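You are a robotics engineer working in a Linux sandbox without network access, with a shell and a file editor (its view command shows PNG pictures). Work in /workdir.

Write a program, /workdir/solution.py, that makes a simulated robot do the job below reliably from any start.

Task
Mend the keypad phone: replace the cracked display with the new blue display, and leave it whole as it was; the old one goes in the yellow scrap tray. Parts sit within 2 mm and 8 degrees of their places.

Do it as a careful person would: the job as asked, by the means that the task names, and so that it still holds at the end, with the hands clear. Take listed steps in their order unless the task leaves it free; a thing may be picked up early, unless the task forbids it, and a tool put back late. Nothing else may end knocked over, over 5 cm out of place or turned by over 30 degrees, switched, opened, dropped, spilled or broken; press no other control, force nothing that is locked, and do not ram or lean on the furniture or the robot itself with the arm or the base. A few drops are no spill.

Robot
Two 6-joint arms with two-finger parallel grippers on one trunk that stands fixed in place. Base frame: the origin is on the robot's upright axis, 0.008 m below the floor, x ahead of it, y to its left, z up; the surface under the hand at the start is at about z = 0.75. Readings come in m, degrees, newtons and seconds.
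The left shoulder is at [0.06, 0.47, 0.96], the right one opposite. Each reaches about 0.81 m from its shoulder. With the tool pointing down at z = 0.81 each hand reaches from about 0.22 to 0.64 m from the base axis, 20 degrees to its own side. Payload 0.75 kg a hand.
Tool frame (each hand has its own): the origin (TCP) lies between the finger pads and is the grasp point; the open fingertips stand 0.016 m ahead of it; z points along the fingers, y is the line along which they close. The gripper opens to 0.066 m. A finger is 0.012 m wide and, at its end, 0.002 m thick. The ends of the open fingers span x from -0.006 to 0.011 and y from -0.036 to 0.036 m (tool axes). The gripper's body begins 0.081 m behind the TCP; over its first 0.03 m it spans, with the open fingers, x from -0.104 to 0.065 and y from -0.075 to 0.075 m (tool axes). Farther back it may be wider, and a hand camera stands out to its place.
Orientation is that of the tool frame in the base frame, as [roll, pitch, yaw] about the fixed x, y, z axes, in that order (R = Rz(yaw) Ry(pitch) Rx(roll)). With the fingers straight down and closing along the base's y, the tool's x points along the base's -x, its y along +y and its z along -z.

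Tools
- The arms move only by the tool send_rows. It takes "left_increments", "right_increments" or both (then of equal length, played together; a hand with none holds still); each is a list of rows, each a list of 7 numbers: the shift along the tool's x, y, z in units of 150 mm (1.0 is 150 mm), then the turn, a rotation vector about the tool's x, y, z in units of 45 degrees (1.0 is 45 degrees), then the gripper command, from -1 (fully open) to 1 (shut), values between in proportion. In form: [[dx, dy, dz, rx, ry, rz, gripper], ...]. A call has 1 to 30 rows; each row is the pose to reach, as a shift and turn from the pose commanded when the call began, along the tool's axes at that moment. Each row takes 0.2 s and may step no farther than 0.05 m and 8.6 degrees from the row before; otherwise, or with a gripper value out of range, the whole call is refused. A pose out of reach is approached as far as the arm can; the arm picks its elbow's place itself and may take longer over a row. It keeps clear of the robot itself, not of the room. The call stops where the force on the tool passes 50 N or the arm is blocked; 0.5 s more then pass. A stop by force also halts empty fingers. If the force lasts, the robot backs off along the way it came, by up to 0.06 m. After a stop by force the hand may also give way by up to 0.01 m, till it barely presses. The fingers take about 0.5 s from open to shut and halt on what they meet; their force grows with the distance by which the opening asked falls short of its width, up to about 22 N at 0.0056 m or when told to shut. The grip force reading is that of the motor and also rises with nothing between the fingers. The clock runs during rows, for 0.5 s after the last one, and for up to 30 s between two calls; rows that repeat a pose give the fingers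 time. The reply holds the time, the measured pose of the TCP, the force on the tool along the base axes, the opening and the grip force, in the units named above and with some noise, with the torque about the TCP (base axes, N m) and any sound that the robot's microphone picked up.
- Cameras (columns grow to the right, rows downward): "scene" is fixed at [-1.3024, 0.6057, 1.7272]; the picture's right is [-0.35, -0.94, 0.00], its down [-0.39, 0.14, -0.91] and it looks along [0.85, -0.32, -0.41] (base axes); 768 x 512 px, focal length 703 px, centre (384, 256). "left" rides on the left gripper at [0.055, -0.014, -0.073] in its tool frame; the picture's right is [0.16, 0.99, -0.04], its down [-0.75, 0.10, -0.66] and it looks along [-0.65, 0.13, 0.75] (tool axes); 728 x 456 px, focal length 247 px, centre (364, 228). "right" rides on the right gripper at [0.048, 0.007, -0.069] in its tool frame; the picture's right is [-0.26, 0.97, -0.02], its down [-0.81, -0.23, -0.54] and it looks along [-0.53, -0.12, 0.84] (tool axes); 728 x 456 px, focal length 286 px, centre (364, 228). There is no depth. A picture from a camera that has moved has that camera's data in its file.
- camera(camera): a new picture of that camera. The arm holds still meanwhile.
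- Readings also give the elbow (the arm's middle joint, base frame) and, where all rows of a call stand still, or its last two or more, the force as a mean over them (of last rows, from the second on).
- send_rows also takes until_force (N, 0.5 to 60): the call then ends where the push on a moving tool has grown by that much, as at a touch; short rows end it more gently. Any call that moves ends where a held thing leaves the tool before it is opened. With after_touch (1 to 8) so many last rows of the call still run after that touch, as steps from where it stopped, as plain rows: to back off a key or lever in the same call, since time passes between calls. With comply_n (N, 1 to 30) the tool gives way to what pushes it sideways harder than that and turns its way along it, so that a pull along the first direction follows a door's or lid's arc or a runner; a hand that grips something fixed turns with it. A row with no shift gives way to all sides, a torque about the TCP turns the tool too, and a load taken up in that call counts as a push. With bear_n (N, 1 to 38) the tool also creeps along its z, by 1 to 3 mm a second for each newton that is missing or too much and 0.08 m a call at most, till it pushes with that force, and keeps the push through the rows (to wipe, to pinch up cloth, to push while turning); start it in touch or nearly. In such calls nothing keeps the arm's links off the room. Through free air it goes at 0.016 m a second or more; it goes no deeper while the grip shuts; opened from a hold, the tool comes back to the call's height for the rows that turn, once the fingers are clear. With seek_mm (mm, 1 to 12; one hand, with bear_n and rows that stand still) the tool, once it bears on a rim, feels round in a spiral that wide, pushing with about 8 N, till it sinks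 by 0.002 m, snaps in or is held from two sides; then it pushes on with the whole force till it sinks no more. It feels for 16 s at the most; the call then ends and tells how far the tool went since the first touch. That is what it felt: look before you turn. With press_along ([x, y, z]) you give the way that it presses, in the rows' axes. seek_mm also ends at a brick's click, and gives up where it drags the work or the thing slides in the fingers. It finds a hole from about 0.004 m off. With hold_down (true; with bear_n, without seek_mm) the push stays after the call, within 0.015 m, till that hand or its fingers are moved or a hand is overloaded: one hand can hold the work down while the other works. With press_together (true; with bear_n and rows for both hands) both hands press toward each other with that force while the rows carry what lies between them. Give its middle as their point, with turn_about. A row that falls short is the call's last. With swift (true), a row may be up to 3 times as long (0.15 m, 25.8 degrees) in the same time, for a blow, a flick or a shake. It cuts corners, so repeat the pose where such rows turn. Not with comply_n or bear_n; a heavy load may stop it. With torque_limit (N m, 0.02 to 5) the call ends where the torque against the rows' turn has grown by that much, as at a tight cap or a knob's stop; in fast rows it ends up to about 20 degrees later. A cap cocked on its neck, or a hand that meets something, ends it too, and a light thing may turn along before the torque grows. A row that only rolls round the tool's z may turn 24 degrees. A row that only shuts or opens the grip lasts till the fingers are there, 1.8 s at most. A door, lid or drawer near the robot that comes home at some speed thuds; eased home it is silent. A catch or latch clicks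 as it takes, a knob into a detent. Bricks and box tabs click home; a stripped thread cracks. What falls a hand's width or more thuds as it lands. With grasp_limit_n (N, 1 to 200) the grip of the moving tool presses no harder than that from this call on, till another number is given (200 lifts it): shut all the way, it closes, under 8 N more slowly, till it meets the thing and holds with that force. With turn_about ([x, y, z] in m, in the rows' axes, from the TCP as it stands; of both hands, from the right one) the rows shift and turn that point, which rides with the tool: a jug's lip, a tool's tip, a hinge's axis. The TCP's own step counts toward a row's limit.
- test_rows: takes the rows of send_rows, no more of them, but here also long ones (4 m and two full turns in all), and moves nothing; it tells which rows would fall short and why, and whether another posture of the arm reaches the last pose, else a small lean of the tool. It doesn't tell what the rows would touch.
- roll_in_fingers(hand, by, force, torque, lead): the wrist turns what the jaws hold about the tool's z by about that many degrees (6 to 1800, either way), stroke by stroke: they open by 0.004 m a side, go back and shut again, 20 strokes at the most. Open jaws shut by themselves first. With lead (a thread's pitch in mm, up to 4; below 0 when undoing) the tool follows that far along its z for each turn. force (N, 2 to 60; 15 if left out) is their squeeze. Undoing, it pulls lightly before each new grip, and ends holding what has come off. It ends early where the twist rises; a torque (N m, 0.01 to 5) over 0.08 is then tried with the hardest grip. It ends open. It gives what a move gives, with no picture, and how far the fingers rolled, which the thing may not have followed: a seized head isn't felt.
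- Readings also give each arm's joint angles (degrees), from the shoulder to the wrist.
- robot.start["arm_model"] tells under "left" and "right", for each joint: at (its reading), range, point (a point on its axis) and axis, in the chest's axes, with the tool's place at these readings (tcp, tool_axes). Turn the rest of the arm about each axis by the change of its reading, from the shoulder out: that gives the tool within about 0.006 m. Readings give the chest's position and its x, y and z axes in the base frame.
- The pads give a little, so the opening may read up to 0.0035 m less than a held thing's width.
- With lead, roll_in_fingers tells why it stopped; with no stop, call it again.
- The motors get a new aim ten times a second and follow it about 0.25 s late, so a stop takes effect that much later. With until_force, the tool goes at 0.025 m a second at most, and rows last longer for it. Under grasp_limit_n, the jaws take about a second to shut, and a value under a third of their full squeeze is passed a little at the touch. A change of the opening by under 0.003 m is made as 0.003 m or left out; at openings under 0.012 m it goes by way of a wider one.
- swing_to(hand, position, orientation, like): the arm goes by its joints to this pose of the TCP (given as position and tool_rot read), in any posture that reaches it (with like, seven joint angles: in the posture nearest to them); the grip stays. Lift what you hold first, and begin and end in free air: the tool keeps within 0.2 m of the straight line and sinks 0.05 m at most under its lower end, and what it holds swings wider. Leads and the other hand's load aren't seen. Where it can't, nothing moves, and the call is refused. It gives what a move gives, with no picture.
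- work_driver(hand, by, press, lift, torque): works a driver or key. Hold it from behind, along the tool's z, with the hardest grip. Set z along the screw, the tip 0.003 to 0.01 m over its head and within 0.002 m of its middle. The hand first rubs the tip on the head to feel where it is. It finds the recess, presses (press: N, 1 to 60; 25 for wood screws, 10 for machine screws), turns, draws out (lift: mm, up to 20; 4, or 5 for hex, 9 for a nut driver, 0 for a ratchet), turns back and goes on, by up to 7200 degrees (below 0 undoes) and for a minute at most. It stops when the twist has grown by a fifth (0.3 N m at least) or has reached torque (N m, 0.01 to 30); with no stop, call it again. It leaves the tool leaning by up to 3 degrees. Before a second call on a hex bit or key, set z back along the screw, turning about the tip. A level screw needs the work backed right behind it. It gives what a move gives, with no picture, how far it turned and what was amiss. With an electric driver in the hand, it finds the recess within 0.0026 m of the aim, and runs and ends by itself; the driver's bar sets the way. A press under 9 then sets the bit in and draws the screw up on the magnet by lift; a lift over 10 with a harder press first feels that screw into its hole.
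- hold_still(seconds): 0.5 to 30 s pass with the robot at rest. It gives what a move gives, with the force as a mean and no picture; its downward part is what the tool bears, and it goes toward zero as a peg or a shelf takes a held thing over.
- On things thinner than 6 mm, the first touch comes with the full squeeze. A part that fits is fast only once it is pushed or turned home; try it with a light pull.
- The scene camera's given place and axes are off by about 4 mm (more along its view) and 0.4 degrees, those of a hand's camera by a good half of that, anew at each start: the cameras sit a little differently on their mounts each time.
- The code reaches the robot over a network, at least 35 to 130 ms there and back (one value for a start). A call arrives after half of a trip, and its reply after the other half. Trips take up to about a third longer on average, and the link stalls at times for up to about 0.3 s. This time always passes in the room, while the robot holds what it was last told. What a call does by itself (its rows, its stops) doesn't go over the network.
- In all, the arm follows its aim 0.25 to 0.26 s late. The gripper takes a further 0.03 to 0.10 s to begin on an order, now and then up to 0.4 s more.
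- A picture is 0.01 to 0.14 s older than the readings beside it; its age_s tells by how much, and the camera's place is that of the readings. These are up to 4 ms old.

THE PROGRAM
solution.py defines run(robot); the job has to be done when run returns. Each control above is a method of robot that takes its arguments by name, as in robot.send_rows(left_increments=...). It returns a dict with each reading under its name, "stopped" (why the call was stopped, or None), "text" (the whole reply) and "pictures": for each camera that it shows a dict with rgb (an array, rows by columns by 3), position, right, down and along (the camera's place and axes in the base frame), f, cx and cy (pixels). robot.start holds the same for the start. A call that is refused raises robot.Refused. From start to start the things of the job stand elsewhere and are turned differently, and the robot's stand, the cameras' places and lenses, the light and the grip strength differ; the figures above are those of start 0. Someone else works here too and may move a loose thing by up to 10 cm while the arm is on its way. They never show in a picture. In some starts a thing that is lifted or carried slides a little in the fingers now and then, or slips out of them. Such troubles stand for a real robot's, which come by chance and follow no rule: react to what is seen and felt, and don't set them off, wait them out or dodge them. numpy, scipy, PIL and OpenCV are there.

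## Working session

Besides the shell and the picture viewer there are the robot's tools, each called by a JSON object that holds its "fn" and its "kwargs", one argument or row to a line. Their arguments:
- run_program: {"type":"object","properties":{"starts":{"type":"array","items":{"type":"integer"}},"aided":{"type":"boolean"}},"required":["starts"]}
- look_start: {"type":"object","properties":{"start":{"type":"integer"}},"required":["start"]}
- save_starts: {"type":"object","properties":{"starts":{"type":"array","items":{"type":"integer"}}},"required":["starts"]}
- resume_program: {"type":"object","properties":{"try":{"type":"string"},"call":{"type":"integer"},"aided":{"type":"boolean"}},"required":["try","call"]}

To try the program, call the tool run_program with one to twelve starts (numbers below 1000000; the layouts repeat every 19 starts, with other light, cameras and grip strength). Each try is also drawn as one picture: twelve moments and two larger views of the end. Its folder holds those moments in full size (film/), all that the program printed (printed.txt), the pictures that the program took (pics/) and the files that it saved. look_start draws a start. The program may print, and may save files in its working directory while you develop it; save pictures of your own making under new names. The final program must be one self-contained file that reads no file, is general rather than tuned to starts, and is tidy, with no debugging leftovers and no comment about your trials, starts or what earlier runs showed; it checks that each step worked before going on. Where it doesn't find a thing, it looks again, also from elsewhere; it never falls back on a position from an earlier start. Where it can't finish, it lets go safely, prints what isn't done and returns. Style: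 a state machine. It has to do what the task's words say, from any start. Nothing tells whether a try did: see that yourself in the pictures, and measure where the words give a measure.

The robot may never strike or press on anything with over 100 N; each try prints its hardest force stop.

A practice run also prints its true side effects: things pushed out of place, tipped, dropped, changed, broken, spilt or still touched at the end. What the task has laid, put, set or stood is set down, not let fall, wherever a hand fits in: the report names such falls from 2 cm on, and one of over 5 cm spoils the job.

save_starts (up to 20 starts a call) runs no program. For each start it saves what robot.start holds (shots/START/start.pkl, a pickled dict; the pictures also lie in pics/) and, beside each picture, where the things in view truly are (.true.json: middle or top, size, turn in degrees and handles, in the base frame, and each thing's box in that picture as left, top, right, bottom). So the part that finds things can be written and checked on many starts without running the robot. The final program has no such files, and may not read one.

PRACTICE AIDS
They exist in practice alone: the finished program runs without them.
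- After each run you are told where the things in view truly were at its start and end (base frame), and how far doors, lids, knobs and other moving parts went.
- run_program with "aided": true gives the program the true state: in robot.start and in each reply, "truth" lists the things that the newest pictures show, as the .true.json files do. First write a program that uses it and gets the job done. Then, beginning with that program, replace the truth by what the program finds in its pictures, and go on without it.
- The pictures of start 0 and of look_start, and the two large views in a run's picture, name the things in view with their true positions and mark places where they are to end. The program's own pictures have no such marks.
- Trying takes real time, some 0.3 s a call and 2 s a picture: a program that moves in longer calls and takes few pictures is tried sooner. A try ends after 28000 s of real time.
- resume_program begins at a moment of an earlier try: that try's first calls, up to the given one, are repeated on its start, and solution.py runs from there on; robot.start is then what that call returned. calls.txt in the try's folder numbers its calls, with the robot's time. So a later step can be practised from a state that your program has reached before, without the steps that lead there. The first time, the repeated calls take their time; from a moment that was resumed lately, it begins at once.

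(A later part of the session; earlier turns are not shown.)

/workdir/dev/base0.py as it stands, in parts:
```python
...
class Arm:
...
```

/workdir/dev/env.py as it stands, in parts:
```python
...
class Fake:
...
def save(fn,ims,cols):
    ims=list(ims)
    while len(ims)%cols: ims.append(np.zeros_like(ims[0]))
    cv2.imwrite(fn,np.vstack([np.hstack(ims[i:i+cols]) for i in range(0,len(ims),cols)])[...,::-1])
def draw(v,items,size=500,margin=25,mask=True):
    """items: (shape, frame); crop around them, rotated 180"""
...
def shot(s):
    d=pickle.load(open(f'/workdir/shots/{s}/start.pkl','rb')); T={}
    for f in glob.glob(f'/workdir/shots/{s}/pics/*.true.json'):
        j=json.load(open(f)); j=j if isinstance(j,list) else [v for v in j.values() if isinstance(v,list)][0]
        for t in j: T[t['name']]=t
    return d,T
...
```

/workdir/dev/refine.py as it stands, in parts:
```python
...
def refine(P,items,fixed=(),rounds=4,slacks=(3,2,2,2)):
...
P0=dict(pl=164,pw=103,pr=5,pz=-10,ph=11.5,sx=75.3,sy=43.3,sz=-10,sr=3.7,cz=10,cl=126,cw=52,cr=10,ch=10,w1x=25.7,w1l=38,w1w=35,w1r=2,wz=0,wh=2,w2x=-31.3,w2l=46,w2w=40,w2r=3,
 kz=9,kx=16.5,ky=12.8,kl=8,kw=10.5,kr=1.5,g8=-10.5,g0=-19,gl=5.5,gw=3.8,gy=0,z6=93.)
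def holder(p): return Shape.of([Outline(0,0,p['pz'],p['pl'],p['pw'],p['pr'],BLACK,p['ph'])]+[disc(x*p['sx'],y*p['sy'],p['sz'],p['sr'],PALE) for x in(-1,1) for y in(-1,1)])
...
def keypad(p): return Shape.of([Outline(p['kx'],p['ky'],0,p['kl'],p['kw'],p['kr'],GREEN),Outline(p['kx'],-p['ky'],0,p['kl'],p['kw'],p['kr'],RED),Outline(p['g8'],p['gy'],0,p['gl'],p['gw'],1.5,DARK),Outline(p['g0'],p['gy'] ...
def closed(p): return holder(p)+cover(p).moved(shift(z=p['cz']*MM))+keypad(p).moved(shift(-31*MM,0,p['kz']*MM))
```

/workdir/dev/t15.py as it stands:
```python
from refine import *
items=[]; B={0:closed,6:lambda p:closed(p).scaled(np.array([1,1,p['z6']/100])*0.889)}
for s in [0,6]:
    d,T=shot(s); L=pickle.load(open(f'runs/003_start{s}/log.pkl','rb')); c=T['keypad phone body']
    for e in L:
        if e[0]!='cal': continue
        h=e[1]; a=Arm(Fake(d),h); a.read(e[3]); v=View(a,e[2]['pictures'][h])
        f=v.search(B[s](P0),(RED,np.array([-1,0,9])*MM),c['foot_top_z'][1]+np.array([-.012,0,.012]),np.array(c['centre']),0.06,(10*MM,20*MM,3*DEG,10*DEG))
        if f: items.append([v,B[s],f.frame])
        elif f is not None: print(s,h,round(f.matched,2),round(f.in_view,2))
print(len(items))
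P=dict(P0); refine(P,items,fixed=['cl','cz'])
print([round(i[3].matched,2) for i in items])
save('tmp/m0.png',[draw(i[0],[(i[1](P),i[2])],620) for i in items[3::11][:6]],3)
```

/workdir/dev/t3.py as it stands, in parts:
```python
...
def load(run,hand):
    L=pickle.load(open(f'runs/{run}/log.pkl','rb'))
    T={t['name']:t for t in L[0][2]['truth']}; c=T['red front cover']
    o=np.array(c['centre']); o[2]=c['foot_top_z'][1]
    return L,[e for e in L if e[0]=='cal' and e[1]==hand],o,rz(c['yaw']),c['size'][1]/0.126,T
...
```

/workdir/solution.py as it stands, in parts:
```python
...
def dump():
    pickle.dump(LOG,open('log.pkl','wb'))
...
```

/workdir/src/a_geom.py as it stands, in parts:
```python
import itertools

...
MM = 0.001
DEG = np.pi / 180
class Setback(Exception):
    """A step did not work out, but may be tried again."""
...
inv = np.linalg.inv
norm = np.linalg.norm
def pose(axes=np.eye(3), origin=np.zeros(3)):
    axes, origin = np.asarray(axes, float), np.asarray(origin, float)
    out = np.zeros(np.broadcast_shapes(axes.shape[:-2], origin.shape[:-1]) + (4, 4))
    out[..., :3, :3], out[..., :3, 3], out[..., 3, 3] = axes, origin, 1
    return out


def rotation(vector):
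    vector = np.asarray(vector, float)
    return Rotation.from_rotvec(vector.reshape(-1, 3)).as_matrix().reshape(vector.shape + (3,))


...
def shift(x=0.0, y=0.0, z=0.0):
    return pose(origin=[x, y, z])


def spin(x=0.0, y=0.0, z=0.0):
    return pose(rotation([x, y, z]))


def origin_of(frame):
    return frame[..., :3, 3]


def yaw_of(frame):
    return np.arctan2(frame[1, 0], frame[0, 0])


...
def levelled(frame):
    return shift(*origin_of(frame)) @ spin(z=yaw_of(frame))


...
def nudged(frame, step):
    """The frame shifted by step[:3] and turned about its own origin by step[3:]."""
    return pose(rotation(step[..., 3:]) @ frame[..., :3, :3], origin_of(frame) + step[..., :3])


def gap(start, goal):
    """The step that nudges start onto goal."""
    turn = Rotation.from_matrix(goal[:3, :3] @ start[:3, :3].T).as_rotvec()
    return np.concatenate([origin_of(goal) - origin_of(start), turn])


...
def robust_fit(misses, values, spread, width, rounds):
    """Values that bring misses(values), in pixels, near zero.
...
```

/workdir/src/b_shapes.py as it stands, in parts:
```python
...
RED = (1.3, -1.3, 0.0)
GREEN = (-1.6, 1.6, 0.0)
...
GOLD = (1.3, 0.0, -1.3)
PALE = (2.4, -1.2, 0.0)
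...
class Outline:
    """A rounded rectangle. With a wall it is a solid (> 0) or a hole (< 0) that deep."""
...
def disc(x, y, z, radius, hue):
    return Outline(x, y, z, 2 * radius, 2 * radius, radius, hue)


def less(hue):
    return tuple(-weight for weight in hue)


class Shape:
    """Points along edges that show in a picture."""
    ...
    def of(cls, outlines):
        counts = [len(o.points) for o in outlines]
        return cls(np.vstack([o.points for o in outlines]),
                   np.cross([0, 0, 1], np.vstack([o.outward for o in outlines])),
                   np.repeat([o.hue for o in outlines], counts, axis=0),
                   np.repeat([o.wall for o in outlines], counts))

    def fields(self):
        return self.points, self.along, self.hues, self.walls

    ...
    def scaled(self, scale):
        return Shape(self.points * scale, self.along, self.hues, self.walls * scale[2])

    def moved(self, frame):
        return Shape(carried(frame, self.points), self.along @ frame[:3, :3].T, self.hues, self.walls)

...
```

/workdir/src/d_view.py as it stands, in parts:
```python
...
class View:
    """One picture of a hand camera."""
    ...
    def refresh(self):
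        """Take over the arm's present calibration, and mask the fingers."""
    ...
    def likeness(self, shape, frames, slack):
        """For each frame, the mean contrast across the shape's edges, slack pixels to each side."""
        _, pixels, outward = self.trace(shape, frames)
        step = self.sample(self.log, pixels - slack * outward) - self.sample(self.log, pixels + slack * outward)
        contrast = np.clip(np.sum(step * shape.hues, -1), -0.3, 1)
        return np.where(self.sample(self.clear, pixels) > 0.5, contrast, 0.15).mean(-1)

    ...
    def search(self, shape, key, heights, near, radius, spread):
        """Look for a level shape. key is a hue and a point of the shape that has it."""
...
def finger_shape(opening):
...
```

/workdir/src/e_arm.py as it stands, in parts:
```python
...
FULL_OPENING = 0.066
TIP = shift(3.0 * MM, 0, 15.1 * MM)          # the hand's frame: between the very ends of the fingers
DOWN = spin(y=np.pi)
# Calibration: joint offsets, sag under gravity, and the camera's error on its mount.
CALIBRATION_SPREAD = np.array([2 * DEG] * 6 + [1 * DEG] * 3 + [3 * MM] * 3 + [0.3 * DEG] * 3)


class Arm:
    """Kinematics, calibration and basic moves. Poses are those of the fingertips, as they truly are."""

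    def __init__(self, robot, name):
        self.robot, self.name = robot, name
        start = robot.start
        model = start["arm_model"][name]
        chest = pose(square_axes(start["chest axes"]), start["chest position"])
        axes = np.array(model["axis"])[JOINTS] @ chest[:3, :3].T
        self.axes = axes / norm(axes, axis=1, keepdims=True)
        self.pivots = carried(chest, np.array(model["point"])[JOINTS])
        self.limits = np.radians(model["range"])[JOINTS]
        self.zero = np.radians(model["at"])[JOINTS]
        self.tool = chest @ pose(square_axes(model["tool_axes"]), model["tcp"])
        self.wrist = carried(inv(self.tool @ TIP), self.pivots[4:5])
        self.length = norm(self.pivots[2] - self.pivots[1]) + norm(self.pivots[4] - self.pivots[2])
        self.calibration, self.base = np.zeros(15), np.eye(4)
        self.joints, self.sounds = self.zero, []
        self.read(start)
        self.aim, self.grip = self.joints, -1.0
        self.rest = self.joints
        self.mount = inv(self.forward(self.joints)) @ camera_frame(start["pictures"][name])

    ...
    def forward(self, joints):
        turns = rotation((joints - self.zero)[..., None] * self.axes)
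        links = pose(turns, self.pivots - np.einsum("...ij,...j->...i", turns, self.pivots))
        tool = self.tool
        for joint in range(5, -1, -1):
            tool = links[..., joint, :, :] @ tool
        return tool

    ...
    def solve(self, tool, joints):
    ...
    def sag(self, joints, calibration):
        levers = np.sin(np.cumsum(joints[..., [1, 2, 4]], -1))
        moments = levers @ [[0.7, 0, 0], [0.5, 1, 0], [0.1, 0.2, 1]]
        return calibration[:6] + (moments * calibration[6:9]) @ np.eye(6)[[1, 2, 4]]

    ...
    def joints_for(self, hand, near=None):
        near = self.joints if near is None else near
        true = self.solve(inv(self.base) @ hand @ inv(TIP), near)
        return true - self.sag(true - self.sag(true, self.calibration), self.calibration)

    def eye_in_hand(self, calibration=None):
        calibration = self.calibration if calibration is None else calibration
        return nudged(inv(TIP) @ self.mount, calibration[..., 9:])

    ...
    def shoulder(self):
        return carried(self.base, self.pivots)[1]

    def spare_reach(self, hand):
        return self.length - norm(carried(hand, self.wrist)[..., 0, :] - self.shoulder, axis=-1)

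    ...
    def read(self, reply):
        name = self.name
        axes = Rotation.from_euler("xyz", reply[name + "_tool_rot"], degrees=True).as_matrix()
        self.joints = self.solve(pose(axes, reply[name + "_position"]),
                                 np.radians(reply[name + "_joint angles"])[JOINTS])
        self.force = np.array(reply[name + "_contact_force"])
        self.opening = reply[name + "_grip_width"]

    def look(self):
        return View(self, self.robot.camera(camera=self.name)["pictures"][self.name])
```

View /workdir/tmp/m0.png

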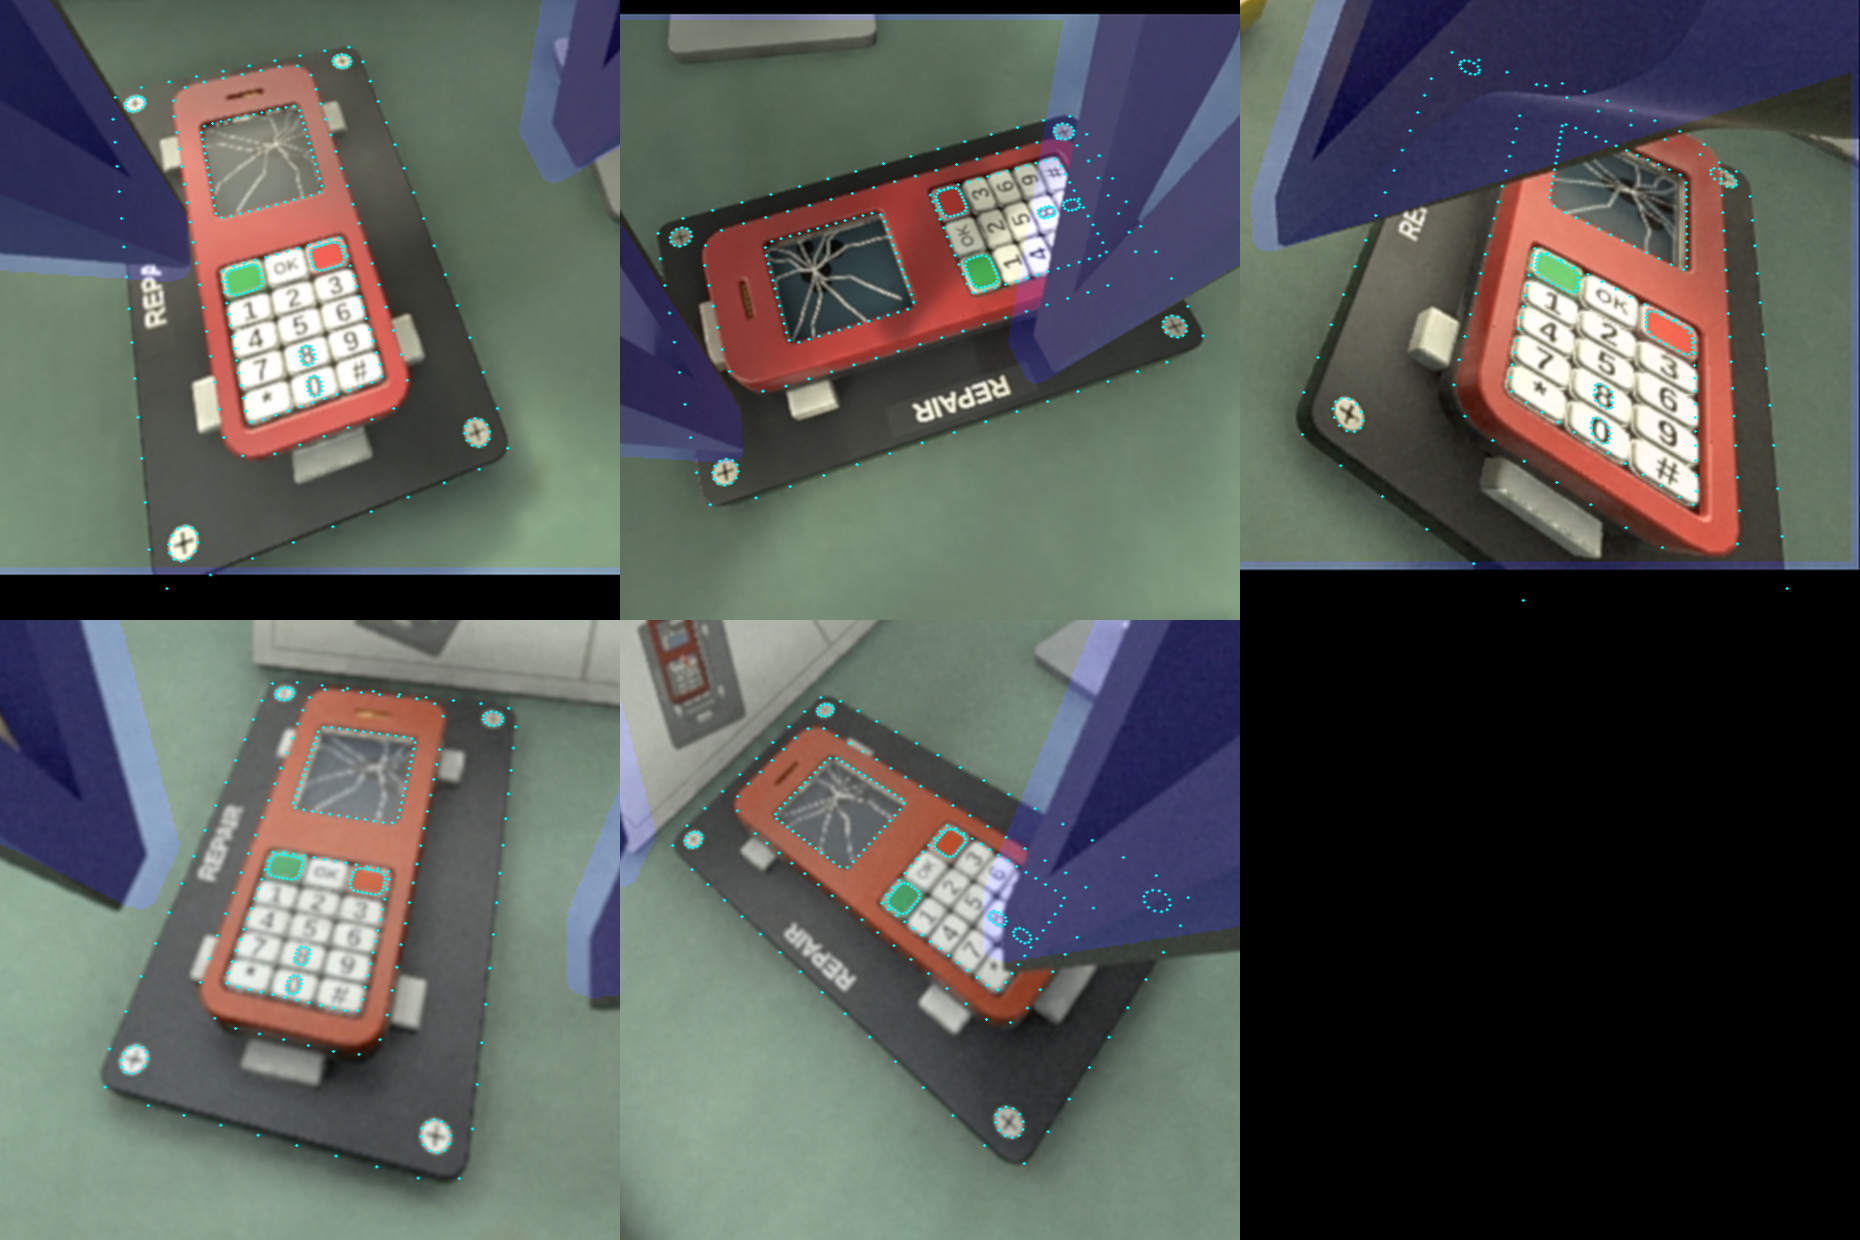

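```bash
cd /workdir; df -h . | tail -1; cat > dev/t16.py <<'E'
from refine import *
P0.update(pl=169.46, pw=105.07, pr=6.37, pz=-11.27, ph=11, sx=75.61, sy=43.36, sz=-9.61, sr=3.81, cw=51.58, cr=8.81, ch=11.01, w1x=25.66, w1l=38.14, w1w=35.56, w1r=2.85, wz=-0.65, wh=0.83, w2x=-32.37, w2l=44.71, w2w=38.54, w2r=2.10, kz=9.48, kx=15.52, ky=13.07, kl=8.01, kw=10.11, kr=2.52, g8=-11.42, g0=-19.92, gl=5.25, gw=3.67)
Q=dict(p1x=-33,p1l=50,p1w=42.7,p2x=23.5,p2l=46.8,p2w=39,pz0=0,pd=2,dz=-2,dr=2.5,dy=13,d0=-15.5,d1=-25.3,d4=-50.9,
 ax=23.5,az=6,al=50,aw=44,ar=1.5,ah=6,awx=2.8,awl=38,aww=35,awh=1,rx=29,rz=1,rl=4.5,rw=13,
 ex=23.5,ez=4,el=46,ew=38,eh=4,ox=-20,ol=5,ow=30,bx=0,by=0,bz=1,ba=0,tx=-28,tz=-5,tl=6,tw=30)
def body(p,n=1): return Shape.of([Outline(p['p1x'],0,p['pz0'],p['p1l'],p['p1w'],0.5,GREEN,-p['pd']),Outline(p['p2x'],0,p['pz0'],p['p2l'],p['p2w'],0.5,GREEN,-p['pd'])][:n]+[disc(x,y*p['dy'],p['dz'],p['dr'],RED) for x in [p['d0'],*np.linspace(p['d1'],p['d4'],4)] for y in(-1,0,1)])
def clamp(p): return Shape.of([Outline(0,0,0,p['al'],p['aw'],p['ar'],PALE,p['ah']),Outline(p['awx'],0,0,p['awl'],p['aww'],0.5,less(PALE),-p['awh']),Outline(p['rx'],0,p['rz'],p['rl'],p['rw'],p['rl']*0.48,GOLD)])
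def disp(p): return Shape.of([Outline(0,0,0,p['el'],p['ew'],1,PALE,p['eh']),Outline(p['ox'],0,0,p['ol'],p['ow'],0.3,GOLD)])
def H(p): return holder(P0).moved(inv(shift(p['bx']*MM,p['by']*MM,p['bz']*MM)@spin(z=p['ba']*DEG)))
def A(p): return clamp(p).moved(shift(p['ax']*MM,0,p['az']*MM))
def s1(p): return H(p)+A(p)+keypad(P0).moved(shift(-31*MM,0,P0['kz']*MM))
def s2(p): return H(p)+A(p)+body(p)
def s3(p): return H(p)+body(p)+disp(p).moved(shift(p['ex']*MM,0,p['ez']*MM))
def s4(p): return H(p)+body(p,2)
if __name__=='__main__':
    d,T=shot(0); L6=pickle.load(open('runs/006_start0/log.pkl','rb')); L7=pickle.load(open('runs/007_start0/log.pkl','rb'))
    items=[]
    for e,b in [(e,s1) for e in L6[5:]+L7[:1]]+[(L7[i],s2) for i in(4,5,6)]+[(L7[i],s3) for i in(10,11,12)]+[(L7[i],s4) for i in(16,17)]:
        a=Arm(Fake(d),'right'); a.read(e[3]); Rm=a.mount[:3,:3]
        a.calibration=np.r_[np.radians([0.5379,-0.2269,0.3133,0.1291,-1.5119,-0.0435]),0,0,0,Rm@[4.3e-3,-1.8e-3,4.1e-3],Rm@np.radians([-0.04,-0.33,0.66])]
        v=View(a,e[2]['pictures']['right']); f=v.fit(b(Q),shift(0.381,-0.0595,0.772)@spin(z=2*DEG),(3*MM,3*MM,DEG,DEG)); print(round(f.matched,2),end=' '); items.append([v,b,f.frame])
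    refine(Q,items,rounds=5,slacks=(5,3,2,2,2)); print([round(float(i[3].matched),2) for i in items])
    save('tmp/m0.png',[draw(i[0],[(i[1](Q),i[2])],620,-30) for i in [items[k] for k in(0,2,7,9,12,13)]],3)
E
python dev/t16.py
sed -i 's/^P=dict(P0); refine.*/import t16; P=dict(t16.P0); refine(P,items,fixed=["cl","cz"],slacks=(4,3,2,2))/; /^print(\[round/d; /^save/d; /elif f is not/d' dev/t15.py; python dev/t15.py
```

```text
/dev/vda        252G  1.8G   80G   3% /
0.74 0.73 0.71 0.68 0.73 0.86 0.79 0.86 0.76 0.69 0.74 0.72 0.7 0.73 0.78 round 0 median miss 0.405 step 1.51
round 1 median miss 0.2 step 0.66
round 2 median miss 0.165 step 0.33
round 3 median miss 0.157 step 0.37
round 4 median miss 0.15 step 0.53
p1x=-34.33, p1l=51.51, p1w=44.30, p2x=23.46, p2l=48.72(+-0.1), p2w=40.38, pz0=1.97(+-0.2), pd=4.53(+-0.2), dz=-1.60, dr=2.49, dy=13.12, d0=-15.58, d1=-25.66, d4=-51.39, ax=22.87, az=5.99, al=50.22, aw=44.22, ar=1.67(+-0.2), ah=6.14(+-0.1), awx=2.61, awl=38.49, aww=35.34, awh=0.35, rx=29.38, rz=1.22, rl=4.00, rw=13.05, ex=24.01, ez=4.83(+-0.1), el=47.00(+-0.1), ew=38.12, eh=2.41(+-0.4), ox=-21.33, ol=4.84, ow=30.15(+-0.1), bx=0.25, by=0.04, bz=1.44, ba=0.13, tx=-28.00(+-1.4), tz=-5.00(+-1.4), tl=6.00(+-1.4), tw=30.00(+-1.4)
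[0.82, 0.9, 0.84, 0.87, 0.89, 0.94, 0.88, 0.93, 0.97, 0.92, 0.97, 0.9, 0.9, 0.99, 0.94]
51
round 0 median miss 0.214 step 2.32
round 1 median miss 0.208 step 0.13
round 2 median miss 0.2 step 0.16
round 3 median miss 0.195 step 0.08
pl=169.67, pw=105.17, pr=6.39, pz=-11.34, ph=8.48(+-0.2), sx=75.70, sy=43.41, sz=-9.69, sr=3.81, cw=51.60, cr=8.78, ch=11.01(+-0.1), w1x=25.68, w1l=38.17, w1w=35.59, w1r=2.86, wz=-0.70, wh=0.81, w2x=-32.42, w2l=44.75, w2w=38.55, w2r=2.09, kz=9.44, kx=15.51, ky=13.09, kl=7.94, kw=10.12, kr=2.59, g8=-11.48, g0=-19.99, gl=5.26, gw=3.68, gy=0.00, z6=95.12(+-0.3)
```

View /workdir/tmp/m0.png

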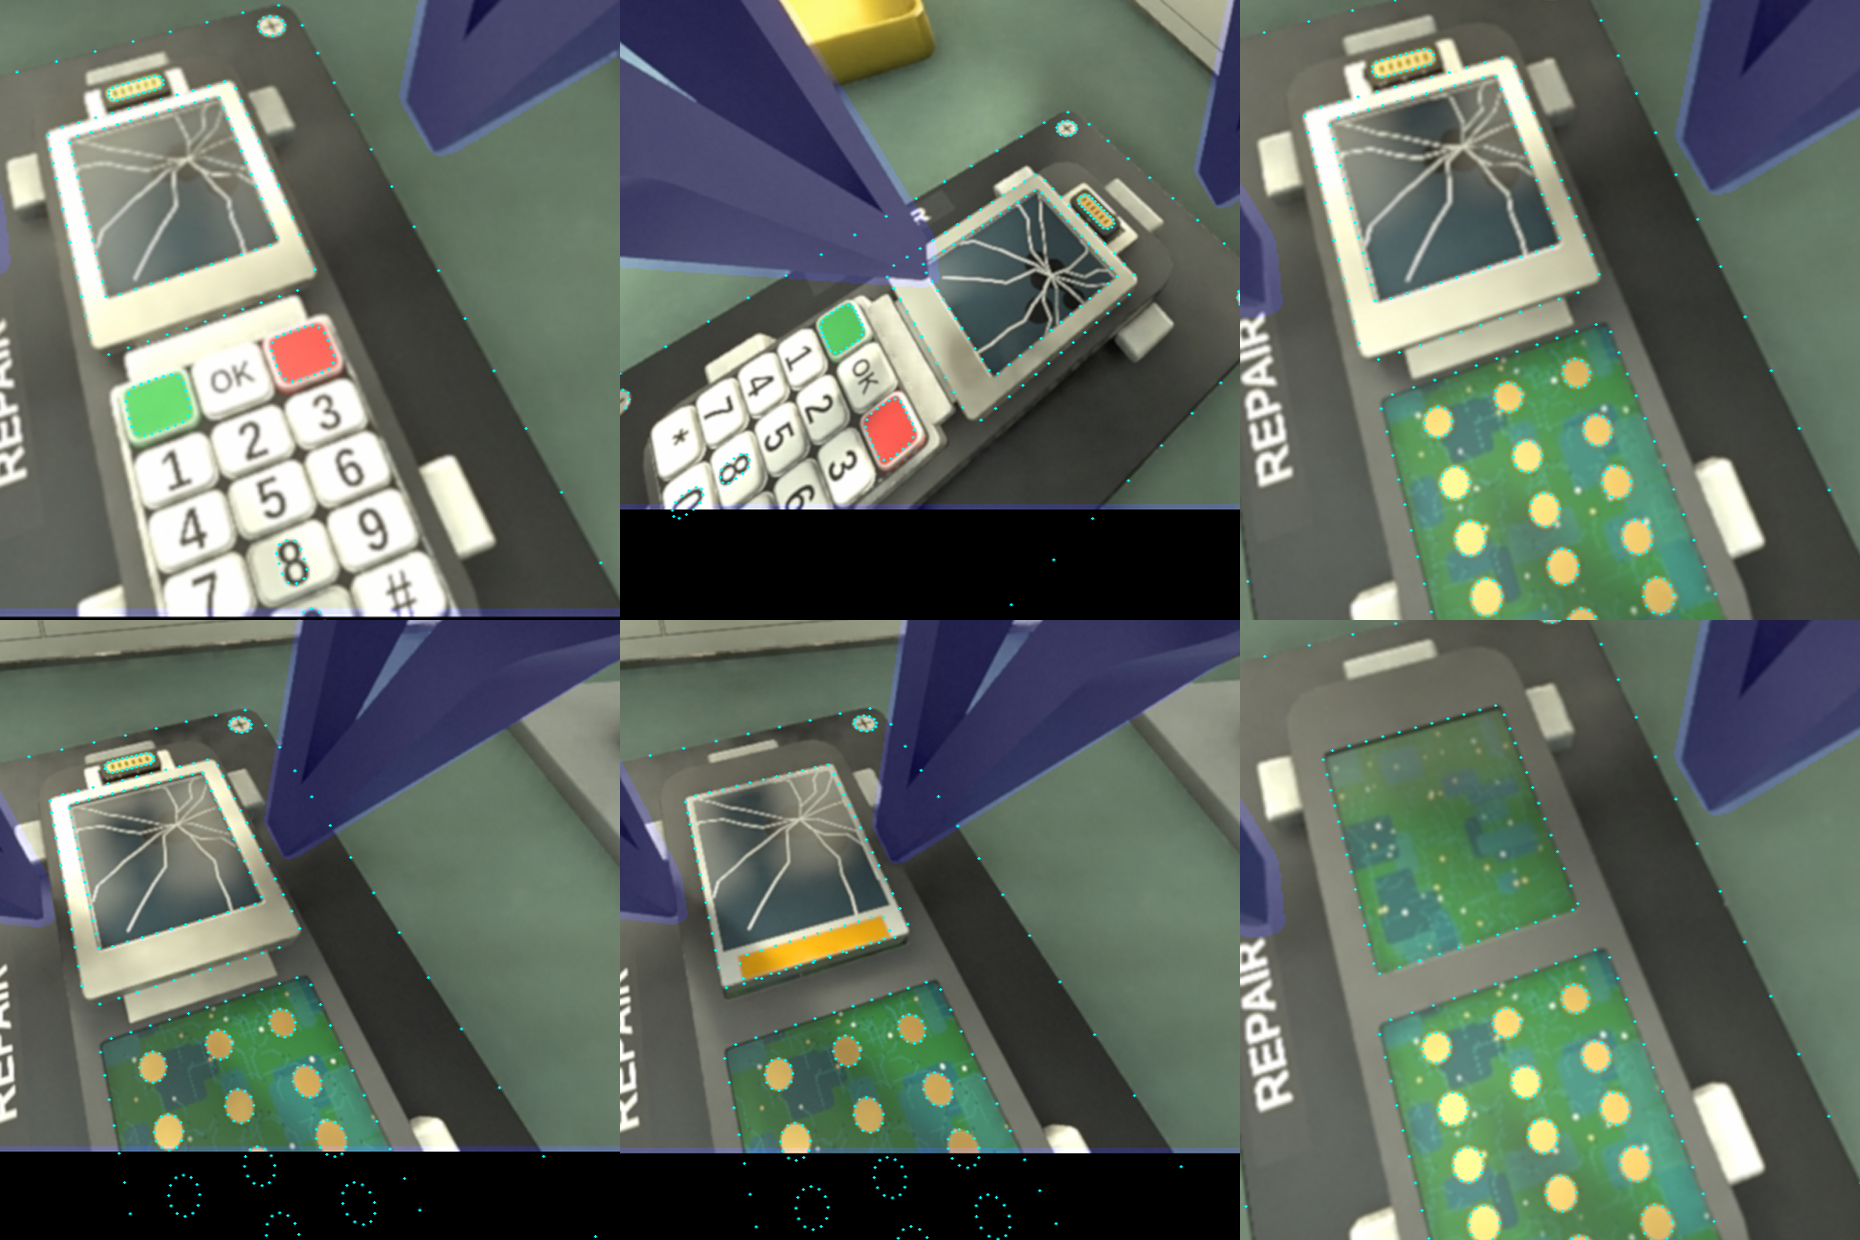

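```bash
cd /workdir; cat > src/c_things.py <<'E'
PLATE = Shape.of([Outline(0, 0, -11.3, 169.7, 105.2, 6.4, BLACK, 8.5)])
HOLDER = PLATE[np.abs(PLATE.points[:, 1]) > 36 * MM] + Shape.of(
    [disc(x, y, -9.7, 3.8, PALE) for x in (-75.7, 75.7) for y in (-43.4, 43.4)])
KEYPAD_POCKET = Shape.of([Outline(-33.7, 0, 0, 50, 43.4, 0.5, GREEN, -2)] + [
    disc(x, y, -1.6, 2.5, RED) for x in (-15.6, -25.6, -34.2, -42.8, -51.4) for y in (-13.1, 0, 13.1)])
DISPLAY_POCKET = Shape.of([Outline(23.5, 0, 0, 46.8, 39, 0.5, GREEN, -2)])
DISPLAY_OUTLINES = [Outline(0, 0, 0, 46, 38, 1, PALE), Outline(-20, 0, 0, 4.8, 30.1, 0.3, GOLD)]
TABLE_LEVEL = -21.5 * MM
CLOSED_LEVEL = 10 * MM


class Part:
    """A loose part: its looks, size (length, width, height), place in the phone and depth of grasp."""

    def __init__(self, name, outlines, key, size, seat, depth):
        self.name, self.outlines, self.shape = name, outlines, Shape.of(outlines)
        self.key_hue, self.key_point = key[0], np.array(key[1]) * MM
        self.size, self.depth = np.array(size) * MM, depth * MM
        self.seat = shift(seat[0] * MM, 0, seat[1] * MM)
        self.frame = None

    def resize(self, scale):
        self.scale, self.shape = scale, self.shape.scaled(scale)
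        self.key_point, self.size, self.depth = self.key_point * scale, self.size * scale, self.depth * scale[2]
        self.seat = shift(*origin_of(self.seat) * scale)


def make_parts():
    cover = Part("front cover",
                 [Outline(0, 0, 0, 126, 51.6, 8.8, RED, 11),
                  Outline(25.7, 0, -0.7, 38.2, 35.6, 2.9, less(RED), -0.8),
                  Outline(-32.4, 0, -0.7, 44.7, 38.6, 2.1, less(RED), -0.8)],
                 key=(RED, (-2, 0, 0)), size=(126, 52, 10), seat=(0, 10), depth=6.5)
    keypad = Part("keypad",
                  [Outline(15.5, 13.1, 0, 7.9, 10.1, 2.6, GREEN), Outline(15.5, -13.1, 0, 7.9, 10.1, 2.6, RED),
                   Outline(-11.5, 0, 0, 5.3, 3.7, 1.5, DARK), Outline(-20, 0, 0, 5.3, 3.7, 1.8, DARK)],
                  key=(RED, (15.5, -13.1, 0)), size=(54, 42, 11), seat=(-31, 9.45), depth=7)
    clamp = Part("display clamp",
                 [Outline(0, 0, 0, 50.2, 44.2, 1.7, PALE), Outline(2.6, 0, 0, 38.5, 35.3, 0.5, less(PALE), -0.4),
                  Outline(29.4, 0, 1.2, 4, 13, 1.9, GOLD)],
                 key=(GOLD, (29.4, 0, 1.2)), size=(66, 44, 6), seat=(22.9, 6), depth=4)
    old = Part("cracked display", DISPLAY_OUTLINES,
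               key=(GOLD, (-20, 0, 0)), size=(46, 38, 6), seat=(23.3, 4.5), depth=3)
    new = Part("new display", DISPLAY_OUTLINES + [Outline(3.2, 0, 0, 39, 36, 0.3, BLUE)],
               key=(GOLD, (-20, 0, 0)), size=(46, 38, 6), seat=(23.3, 4.5), depth=3)
    return cover, keypad, clamp, old, new


E
python - <<'E'
s=open('src/e_arm.py').read()
s=s.replace("self.aim, self.grip = self.joints, -1.0\n        self.rest = self.joints\n","self.aim, self.grip = self.joints, -1.0\n        self.bias = np.zeros(6)\n")
s=s.replace("CALIBRATION_SPREAD = ","CALIBRATION_SPREAD = ",1).replace('''[0.3 * DEG] * 3)
''','''[0.3 * DEG] * 3)
# A joint comes to rest DROOP off its aim, and short of it by PLAY in the direction it was going.
DROOP = np.radians([0, 0.4, -0.12, 0, 0.1, 0])
PLAY = np.radians([0.2, 0.85, 0.47, 0.2, 0.3, 0.35])
RUN_UP = np.radians([0.8, -2.5, -1.2, 1.0, 1.5, 1.5])
''')
s=s.rstrip()+'''

    def send(self, tools, aim):
        """Run through these tool poses, one a row; the last belongs to the joint angles aim."""
        last = self.forward(self.aim)
        for chunk in np.array_split(np.array(tools), (len(tools) + 21) // 22):
            steps = inv(last) @ chunk
            turns = Rotation.from_matrix(steps[:, :3, :3]).as_rotvec() / (45 * DEG)
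            rows = np.c_[origin_of(steps) / 0.15, turns, np.full(len(steps), self.grip)]
            reply = self.robot.send_rows(**{self.name + "_increments": rows.tolist()})
            self.read(reply)
            self.sounds += [sound for sound in ("snap", "pop") if sound in str(reply.get("heard"))]
            if reply["stopped"] or "out of reach" in reply["text"]:
                self.aim = self.joints
                raise Setback(f"the {self.name} arm was stopped: {reply['stopped'] or 'out of reach'}")
            last = chunk[-1]
        self.aim = aim

    # Moves

    def steer(self, *aims):
        self.send(self.forward(np.array(aims)), aims[-1])

    def glide(self, aim, pace):
        """Go straight to new joint aims, pace metres a row, turning the wrist the way its limits allow."""
        ends = origin_of(self.forward(np.array([self.aim, aim])))
        axes = self.forward(np.linspace(self.aim, aim, 21))[:, :3, :3]
        turn = 20 * Rotation.from_matrix(axes[1:] @ np.swapaxes(axes[:-1], 1, 2)).magnitude().max()
        count = int(max(norm(ends[1] - ends[0]) / pace, turn / (7 * DEG))) + 2
        tools = pose(self.forward(np.linspace(self.aim, aim, count))[:, :3, :3], np.linspace(*ends, count))
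        self.send(list(tools[1:]) + [tools[-1]], aim)

    def go(self, hand, pace=0.03):
        """Go to a pose, to within a few mm."""
        if self.spare_reach(hand) < 5 * MM:
            raise Setback(f"the {self.name} arm can't reach there")
        goal = self.joints_for(hand)
        aim = goal - DROOP + np.clip(goal - self.joints, -PLAY, PLAY)
        self.glide(np.clip(aim, self.limits[:, 0] + DEG, self.limits[:, 1] - DEG), pace)

    def settle(self, hand, tolerance, tries=8):
        """Come down onto a pose, with all joints running in the same way each time, until it is met."""
        goal = self.joints_for(hand)
        for attempt in range(tries):
            aim = goal - DROOP - PLAY * np.sign(RUN_UP) + self.bias
            if np.abs(aim - self.aim).max() > 1.5 * DEG:
                self.glide(aim + RUN_UP, 0.02)
            self.steer(*(aim + RUN_UP * share for share in np.r_[0.6, 1, np.linspace(1, 0, 9)]))
            self.bias += (goal - self.joints) * (0.6 if attempt == 0 else 0.35)
            miss = gap(self.hand, hand)
            if norm(miss[:2]) < tolerance * (1 + attempt / tries) and abs(miss[2]) < 1.5 * MM:
                break

    def set_fingers(self, opening):
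        self.grip = float(np.clip(1 - 2 * opening / FULL_OPENING, -1, 1))
        self.steer(*[self.aim] * 4)

    def step_down(self, distance):
        self.steer(self.solve(shift(z=-distance) @ self.forward(self.aim), self.aim))

    def vantage(self, point, distance, yaw, lean=0.0, roll=0.0):
        """A pose that shows the point between the fingertips; it leans back as far as reach demands."""
        eye = origin_of(self.eye_in_hand())
        ahead = eye + ([6 * MM, 0, 0] - eye) * (1 - distance / eye[2])
        hand = spin(z=yaw) @ spin(x=roll) @ spin(y=-lean) @ DOWN @ shift(*-ahead)
        axis = np.cross(point - self.shoulder, [0, 0, 1])
        for tilt in np.arange(0, 45, 2) * DEG:
            leaning = pose(rotation(axis / norm(axis) * tilt), point) @ hand
            if self.spare_reach(leaning) > 25 * MM:
                break
        return leaning

    # Calibration

    def finger_edges(self, views):
        """The open fingers' outline, which stands out in the mean of several views."""
        mean = copy.copy(views[0])
        mean.rgb = np.mean([view.rgb for view in views], axis=0)
        mean.log, mean.clear = np.log(mean.rgb + 12), np.ones_like(mean.clear)
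        shape = finger_shape(mean.opening)
        offsets = np.array(list(itertools.product(range(-6, 7), range(-6, 7), range(-14, 15, 2)))) * MM
        frames = mean.eye @ pose(origin=offsets) @ inv(mean.eye) @ mean.hand
        guess = frames[mean.likeness(shape, frames, 2.0).argmax()]
        sighting = mean.fit(shape, guess, (3 * MM, 3 * MM, 0.4 * DEG, 0.4 * DEG), (3, 2, 2))
        if not sighting:
            raise Setback(f"the {self.name} camera doesn't show its fingers clearly")
        return mean.edges(shape, sighting.frame, 2)[0]

    def calibrate(self, views, frames, shape, scale, scale_spread):
        """Adjust joints and camera until all views agree on one level shape. Gives its pose and scale."""
        edges = [view.edges(shape.scaled(scale), frame, 2)[0] for view, frame in zip(views, frames)]
        fingers = self.finger_edges(views)
        joints = np.array([view.joints for view in views])
        start = levelled(inv(self.base) @ frames[-1])

        def unpack(values):
            calibration, step, growth, wobble = np.split(values, [15, 19, 21])
            frame = nudged(start, np.r_[step[:3], 0, 0, step[3]])
            return calibration, frame, 1 + growth[[0, 0, 1]], wobble.reshape(-1, 6)

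        def misses(values):
            calibration, frame, growth, wobble = unpack(values)
            eye = self.eye_in_hand(calibration)
            eyes = inv(frame) @ self.forward(joints + self.sag(joints, calibration) + wobble) @ TIP @ eye
            return np.concatenate([e.misses(at, growth) for e, at in zip(edges, eyes)] + [fingers.misses(eye)])

        spread = np.r_[CALIBRATION_SPREAD, [0.1] * 4, [scale_spread] * 2, [0.06 * DEG] * joints.size]
        values = np.r_[self.calibration, np.zeros(len(spread) - 15)]
        for width in (200, 1):
            values = robust_fit(misses, values, spread, width, 3)
        if np.median(np.abs(misses(values))) > 0.6:
            raise Setback(f"the views of the {self.name} camera don't agree")
        self.calibration, frame, growth, self.wobble = unpack(values)
        self.residual = np.median(np.abs(misses(values)))
        self.base = np.eye(4)
        for view in views:
            view.refresh()
        return frame, scale * growth


'''
open('src/e_arm.py','w').write(s)
s=open('src/a_geom.py').read().replace("import itertools","import copy\nimport itertools"); open('src/a_geom.py','w').write(s)
E
cat > src/g_job.py <<'E'
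# ---------------------------------------------------------------- the job

ROUGH = (15 * MM, 20 * MM, 3 * DEG, 10 * DEG)
CLOSE = (2 * MM, 2 * MM, 0.5 * DEG, 1 * DEG)
# Views of the closed phone for calibration: distance, yaw, lean and roll.
FAR_VIEWS = [(0.14, 0, 0, 0), (0.12, 40, 5, 0), (0.12, -40, 5, 0)]
NEAR_VIEWS = [(0.06, -60, 0, 0), (0.06, 0, 0, 14), (0.07, 0, 20, 0), (0.06, 0, 0, -14), (0.06, 60, 0, 0)]


class Job:
    def __init__(self, robot):
        self.robot = robot
        self.arms = [Arm(robot, "left"), Arm(robot, "right")]
        self.cover, self.keypad, self.clamp, self.old, self.new = self.parts = make_parts()
        self.closed = HOLDER + self.cover.shape.moved(self.cover.seat) + self.keypad.shape.moved(self.keypad.seat)
        self.scale = np.array([0.97, 0.97, 0.88])
        self.high = min(arm.hand[2, 3] for arm in self.arms)
        self.phone = None

    def withdraw(self, arm):
        arm.go(shift(0.30, 0.75 * arm.shoulder[1], self.high) @ DOWN, pace=0.04)

    def sight_phone(self, view, heights, near, radius):
        return view.search(self.closed.scaled(self.scale), (RED, np.array([0, 0, CLOSED_LEVEL])),
                           heights, near, radius, ROUGH)

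    def first_views(self):
        for arm in self.arms:
            yield View(arm, self.robot.start["pictures"][arm.name])
        for x, y in ((0.24, 0.05), (0.24, 0.16), (0.34, 0.05)):
            for arm, other in (self.arms, self.arms[::-1]):
                self.withdraw(other)
                arm.go(shift(x, np.sign(arm.shoulder[1]) * y, self.high) @ DOWN)
                yield arm.look()

    def find_phone(self):
        for view in self.first_views():
            sighting = self.sight_phone(view, self.high - np.arange(0.14, 0.40, 0.02), np.array([0.4, 0]), 0.35)
            if sighting:
                self.phone = levelled(sighting.frame)
                self.arms.sort(key=lambda arm: norm(arm.shoulder - origin_of(self.phone)))
                self.main, self.helper = self.arms
                return
        raise Setback("the phone is not to be seen")

    def calibrate(self, arm, scale_spread):
        phone, views, frames = self.phone, [], []
        heading = np.arctan2(*(origin_of(phone) - arm.shoulder)[1::-1])
        for plan in (FAR_VIEWS, NEAR_VIEWS):
            for distance, yaw, lean, roll in plan:
                arm.go(arm.vantage(origin_of(phone), distance, heading / 3 + yaw * DEG, lean * DEG, roll * DEG))
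                view = arm.look()
                sighting = view.fit(self.closed.scaled(self.scale), phone, ROUGH) or self.sight_phone(
                    view, phone[2, 3] + np.arange(-0.04, 0.06, 0.012), origin_of(phone), 0.1)
                if sighting:
                    views.append(view)
                    frames.append(sighting.frame)
                    phone = levelled(sighting.frame)
            if len(views) < len(plan) - 1:
                raise Setback(f"the {arm.name} camera lost sight of the phone")
            for _ in range(2):
                phone, self.scale = arm.calibrate(views, frames, self.closed, self.scale, scale_spread)
                frames = [view.fit(self.closed.scaled(self.scale), phone, CLOSE).frame for view in views]
        return phone


E
cat > dev/hook.py <<'E'

# ======== DEV ONLY ========
import pickle, traceback, time
np.set_printoptions(precision=2, suppress=True, linewidth=200)
class Rec:
    def __init__(s,r): s.r=r; s.start=r.start; s.Refused=r.Refused; s.calls=[('start',{},s.slim(r.start))]; s.T={}; s.fits=[]; s.note(r.start); s.t0=time.time()
    def slim(s,rep): return {k:({c:{a:b for a,b in p.items() if a!='rgb'} for c,p in v.items()} if k=='pictures' else v) for k,v in rep.items()}
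    def note(s,rep):
        if rep.get('pictures'):
            for t in rep.get('truth') or []: s.T[t['name']]=t
    def __getattr__(s,n):
        def f(**kw):
            rep=getattr(s.r,n)(**kw); s.calls.append((n,kw,s.slim(rep))); s.note(rep)
            if rep.get('heard') or rep.get('stopped'): print('      #%d'%(len(s.calls)-1),'heard',rep.get('heard'),'stopped',rep.get('stopped'))
            return rep
        return f
def fmt(g): return '['+' '.join(f'{x:.1f}' for x in g[:3]/MM)+' | '+' '.join(f'{x:.1f}' for x in g[3:]/DEG)+']'
def truths(*names):
    for n,t in REC.T.items():
        if any(k in n for k in names): print('      truth',n,t['centre'],t['yaw'],t['tilt'],t['foot_top_z'])
_vi=View.__init__; _vf=View.fit
def vi(s,arm,p): _vi(s,arm,p); s.call=len(REC.calls)-1
def vf(s,shape,guess,spread,*a):
    r=_vf(s,shape,guess,spread,*a); REC.fits.append(dict(call=s.call,arm=s.arm.name,cal=s.arm.calibration,base=s.arm.base,opening=s.opening,joints=s.joints,shape=[np.float32(f) for f in shape.fields()],guess=guess,spread=spread,frame=r.frame,in_view=r.in_view,matched=r.matched,tag=getattr(shape,'tag',''))); return r
View.__init__=vi; View.fit=vf
def run(robot):
    global REC
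    REC=Rec(robot); REC.extra={}
    try: main(REC)
    except Exception: traceback.print_exc(file=__import__('sys').stdout)
    print('calls',len(REC.calls),'pictures',sum(c[0]=='camera' for c in REC.calls),'real s',round(time.time()-REC.t0))
    pickle.dump(dict(calls=REC.calls,fits=REC.fits,**REC.extra),open('log.pkl','wb'))
E
cat > dev/x1.py <<'E'
def main(robot):
    J=Job(robot); J.find_phone(); print('phone',origin_of(J.phone)/MM,'main',J.main.name,len(REC.calls))
    J.withdraw(J.helper); a=J.main
    J.phone=J.calibrate(a,0.1)
    def rep(a): print(a.name,'off',a.calibration[:9]/DEG,'mount',a.calibration[9:12]/MM,a.calibration[12:]/DEG,'res',round(a.residual,3),'wob',a.wobble.std(0)/DEG,len(a.wobble))
    rep(a); print('scale',(J.scale*100),'phone',origin_of(J.phone)/MM,yaw_of(J.phone)/DEG); truths('body','cover'); print(REC.T['red front cover']['size'])
    J.withdraw(a); own=J.calibrate(J.helper,1e-4); J.helper.base=J.phone@inv(own); rep(J.helper); print('own',origin_of(own)/MM); J.withdraw(J.helper)
    for p in J.parts: p.resize(J.scale)
    S=J.closed.scaled(J.scale); c=J.cover
    lean=next(l for l in np.arange(0,30,2)*DEG if a.spare_reach(J.phone@shift(0.024,0,0.0)@spin(y=-l)@DOWN)>0.03); print('lean',lean/DEG)
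    def G(z): return c.seat@shift(z=z+4.9*MM*np.sin(lean))@spin(y=-lean)@DOWN
    a.go(J.phone@G(0.06)); a.go(J.phone@G(0.025)); f=a.look().fit(S,J.phone,CLOSE); print('25',fmt(gap(J.phone,f.frame)),f.matched)
    for k in range(2):
        n=len(REC.calls); a.settle(J.phone@G(0.004),0.5*MM); f=a.look().fit(S,J.phone,CLOSE); print('4',fmt(gap(J.phone,f.frame)),round(f.matched,2),'settle',len(REC.calls)-n-1,fmt(gap(J.phone@G(0.004),a.hand)),a.bias/DEG)
    a.set_fingers(0.03); ph=f.frame
    for k in range(20):
        a.step_down(0.8*MM); print('  touch',fmt(gap(ph@G(0),a.hand)),a.force)
        if a.force[2]>8: break
    f=a.look().fit(S,J.phone,CLOSE); print('touching',fmt(gap(J.phone,f.frame)),fmt(gap(f.frame@G(0),a.hand)))
    a.go(ph@G(0.015)); a.set_fingers(0.066); a.settle(ph@G(0.002),0.6*MM)
    for k in range(12):
        dz=gap(ph@G(-c.depth),a.hand)[2]
        if dz<0.4*MM or a.force[2]>8: break
        a.step_down(min(dz,3*MM))
    print('at',fmt(gap(ph@G(-c.depth),a.hand)),a.force); a.set_fingers(0); print('shut',fmt(gap(ph@G(-c.depth),a.hand)),a.force,a.opening,c.size)
    a.steer(a.joints-DROOP); 
    for k in range(22):
        a.step_down(-1.5*MM); g=gap(ph@G(-c.depth),a.hand); print('  lift',fmt(g),a.force)
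        if g[2]>4*MM: break
    a.go(ph@G(0.02),pace=0.005); a.look(); truths('body','cover','white key')
E
cat > dev/build.sh <<'E'
#!/bin/bash
# build.sh            -> final solution.py ; build.sh x1 -> dev build with dev/hook.py + dev/x1.py
cd /workdir
if [ -z "$1" ]; then cat src/[a-z]_*.py > solution.py; else cat src/[a-z]_*.py dev/hook.py dev/$1.py > solution.py; fi
python -m py_compile solution.py && wc -l solution.py
E
chmod +x dev/build.sh; dev/build.sh x1
```

```text
725 solution.py
```

{"fn": "run_program", "kwargs": {
  "starts": [1],
  "aided": true
}}

```text
start 1: the program ran to its end; ended at 14 s after 7 calls; force stops 0; side effects: none; picture: runs/012_start1/film.png
truly, at the start (base frame, m): new blue display middle [0.503, -0.13, 0.761], turned -80.0 degrees; white keypad middle [0.444, 0.073, 0.766], turned -89.0 degrees; keypad phone body middle [0.475, 0.073, 0.758], turned -89.0 degrees; steel display clamp middle [0.5, 0.074, 0.766], turned -89.0 degrees; red front cover middle [0.475, 0.073, 0.767], turned -89.0 degrees; cracked display middle [0.498, 0.074, 0.764], turned -89.0 degrees; scrap top [0.494, 0.24, 0.748], turned -91.0 degrees; yellow scrap tray middle [0.494, 0.24, 0.756], turned -91.0 degrees; blue processor board middle [0.486, 0.413, 0.76], turned -148.0 degrees; spare part board middle [0.504, -0.132, 0.751], turned -88.0 degrees; yellow screen adapter middle [0.442, 0.483, 0.762], turned -148.0 degrees; green radio board middle [0.551, 0.454, 0.76], turned -148.0 degrees; fixture parts board middle [0.475, 0.504, 0.751], turned -148.0 degrees; red power adapter middle [0.507, 0.524, 0.762], turned -148.0 degrees; brass thumb nut middle [0.4, 0.55, 0.759], turned -148.0 degrees; brass thumb nut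 middle [0.465, 0.59, 0.759], turned -148.0 degrees
truly, at the end (base frame, m): new blue display middle [0.503, -0.13, 0.761], turned -80.0 degrees; white keypad middle [0.444, 0.073, 0.766], turned -89.0 degrees; keypad phone body middle [0.475, 0.073, 0.758], turned -89.0 degrees; steel display clamp middle [0.5, 0.074, 0.766], turned -89.0 degrees; red front cover middle [0.475, 0.073, 0.767], turned -89.0 degrees; cracked display middle [0.498, 0.074, 0.764], turned -89.0 degrees; scrap top [0.494, 0.24, 0.748], turned -91.0 degrees; yellow scrap tray middle [0.494, 0.24, 0.756], turned -91.0 degrees; spare part board middle [0.504, -0.132, 0.751], turned -88.0 degrees; leaflet middle [0.77, 0.066, 0.886], turned -85.0 degrees; blue processor board middle [0.486, 0.413, 0.76], turned -148.0 degrees; green radio board middle [0.551, 0.454, 0.76], turned -148.0 degrees; yellow screen adapter middle [0.442, 0.483, 0.762], turned -148.0 degrees; fixture parts board middle [0.475, 0.504, 0.751], turned -148.0 degrees; red power adapter middle [0.507, 0.524, 0.762], turned -148.0 degrees
phone [485.48  87.15 764.68] main left 1
Traceback (most recent call last):
  File "solution.py", line 692, in run
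    try: main(REC)
         ~~~~^^^^^
  File "solution.py", line 699, in main
    J.phone=J.calibrate(a,0.1)
            ~~~~~~~~~~~^^^^^^^
  File "solution.py", line 659, in calibrate
    phone, self.scale = arm.calibrate(views, frames, self.closed, self.scale, scale_spread)
                        ~~~~~~~~~~~~~^^^^^^^^^^^^^^^^^^^^^^^^^^^^^^^^^^^^^^^^^^^^^^^^^^^^^^
  File "solution.py", line 569, in calibrate
    fingers = self.finger_edges(views)
  File "solution.py", line 563, in finger_edges
    raise Setback(f"the {self.name} camera doesn't show its fingers clearly")
<run_path>.Setback: the left camera doesn't show its fingers clearly
calls 8 pictures 3 real s 13
```

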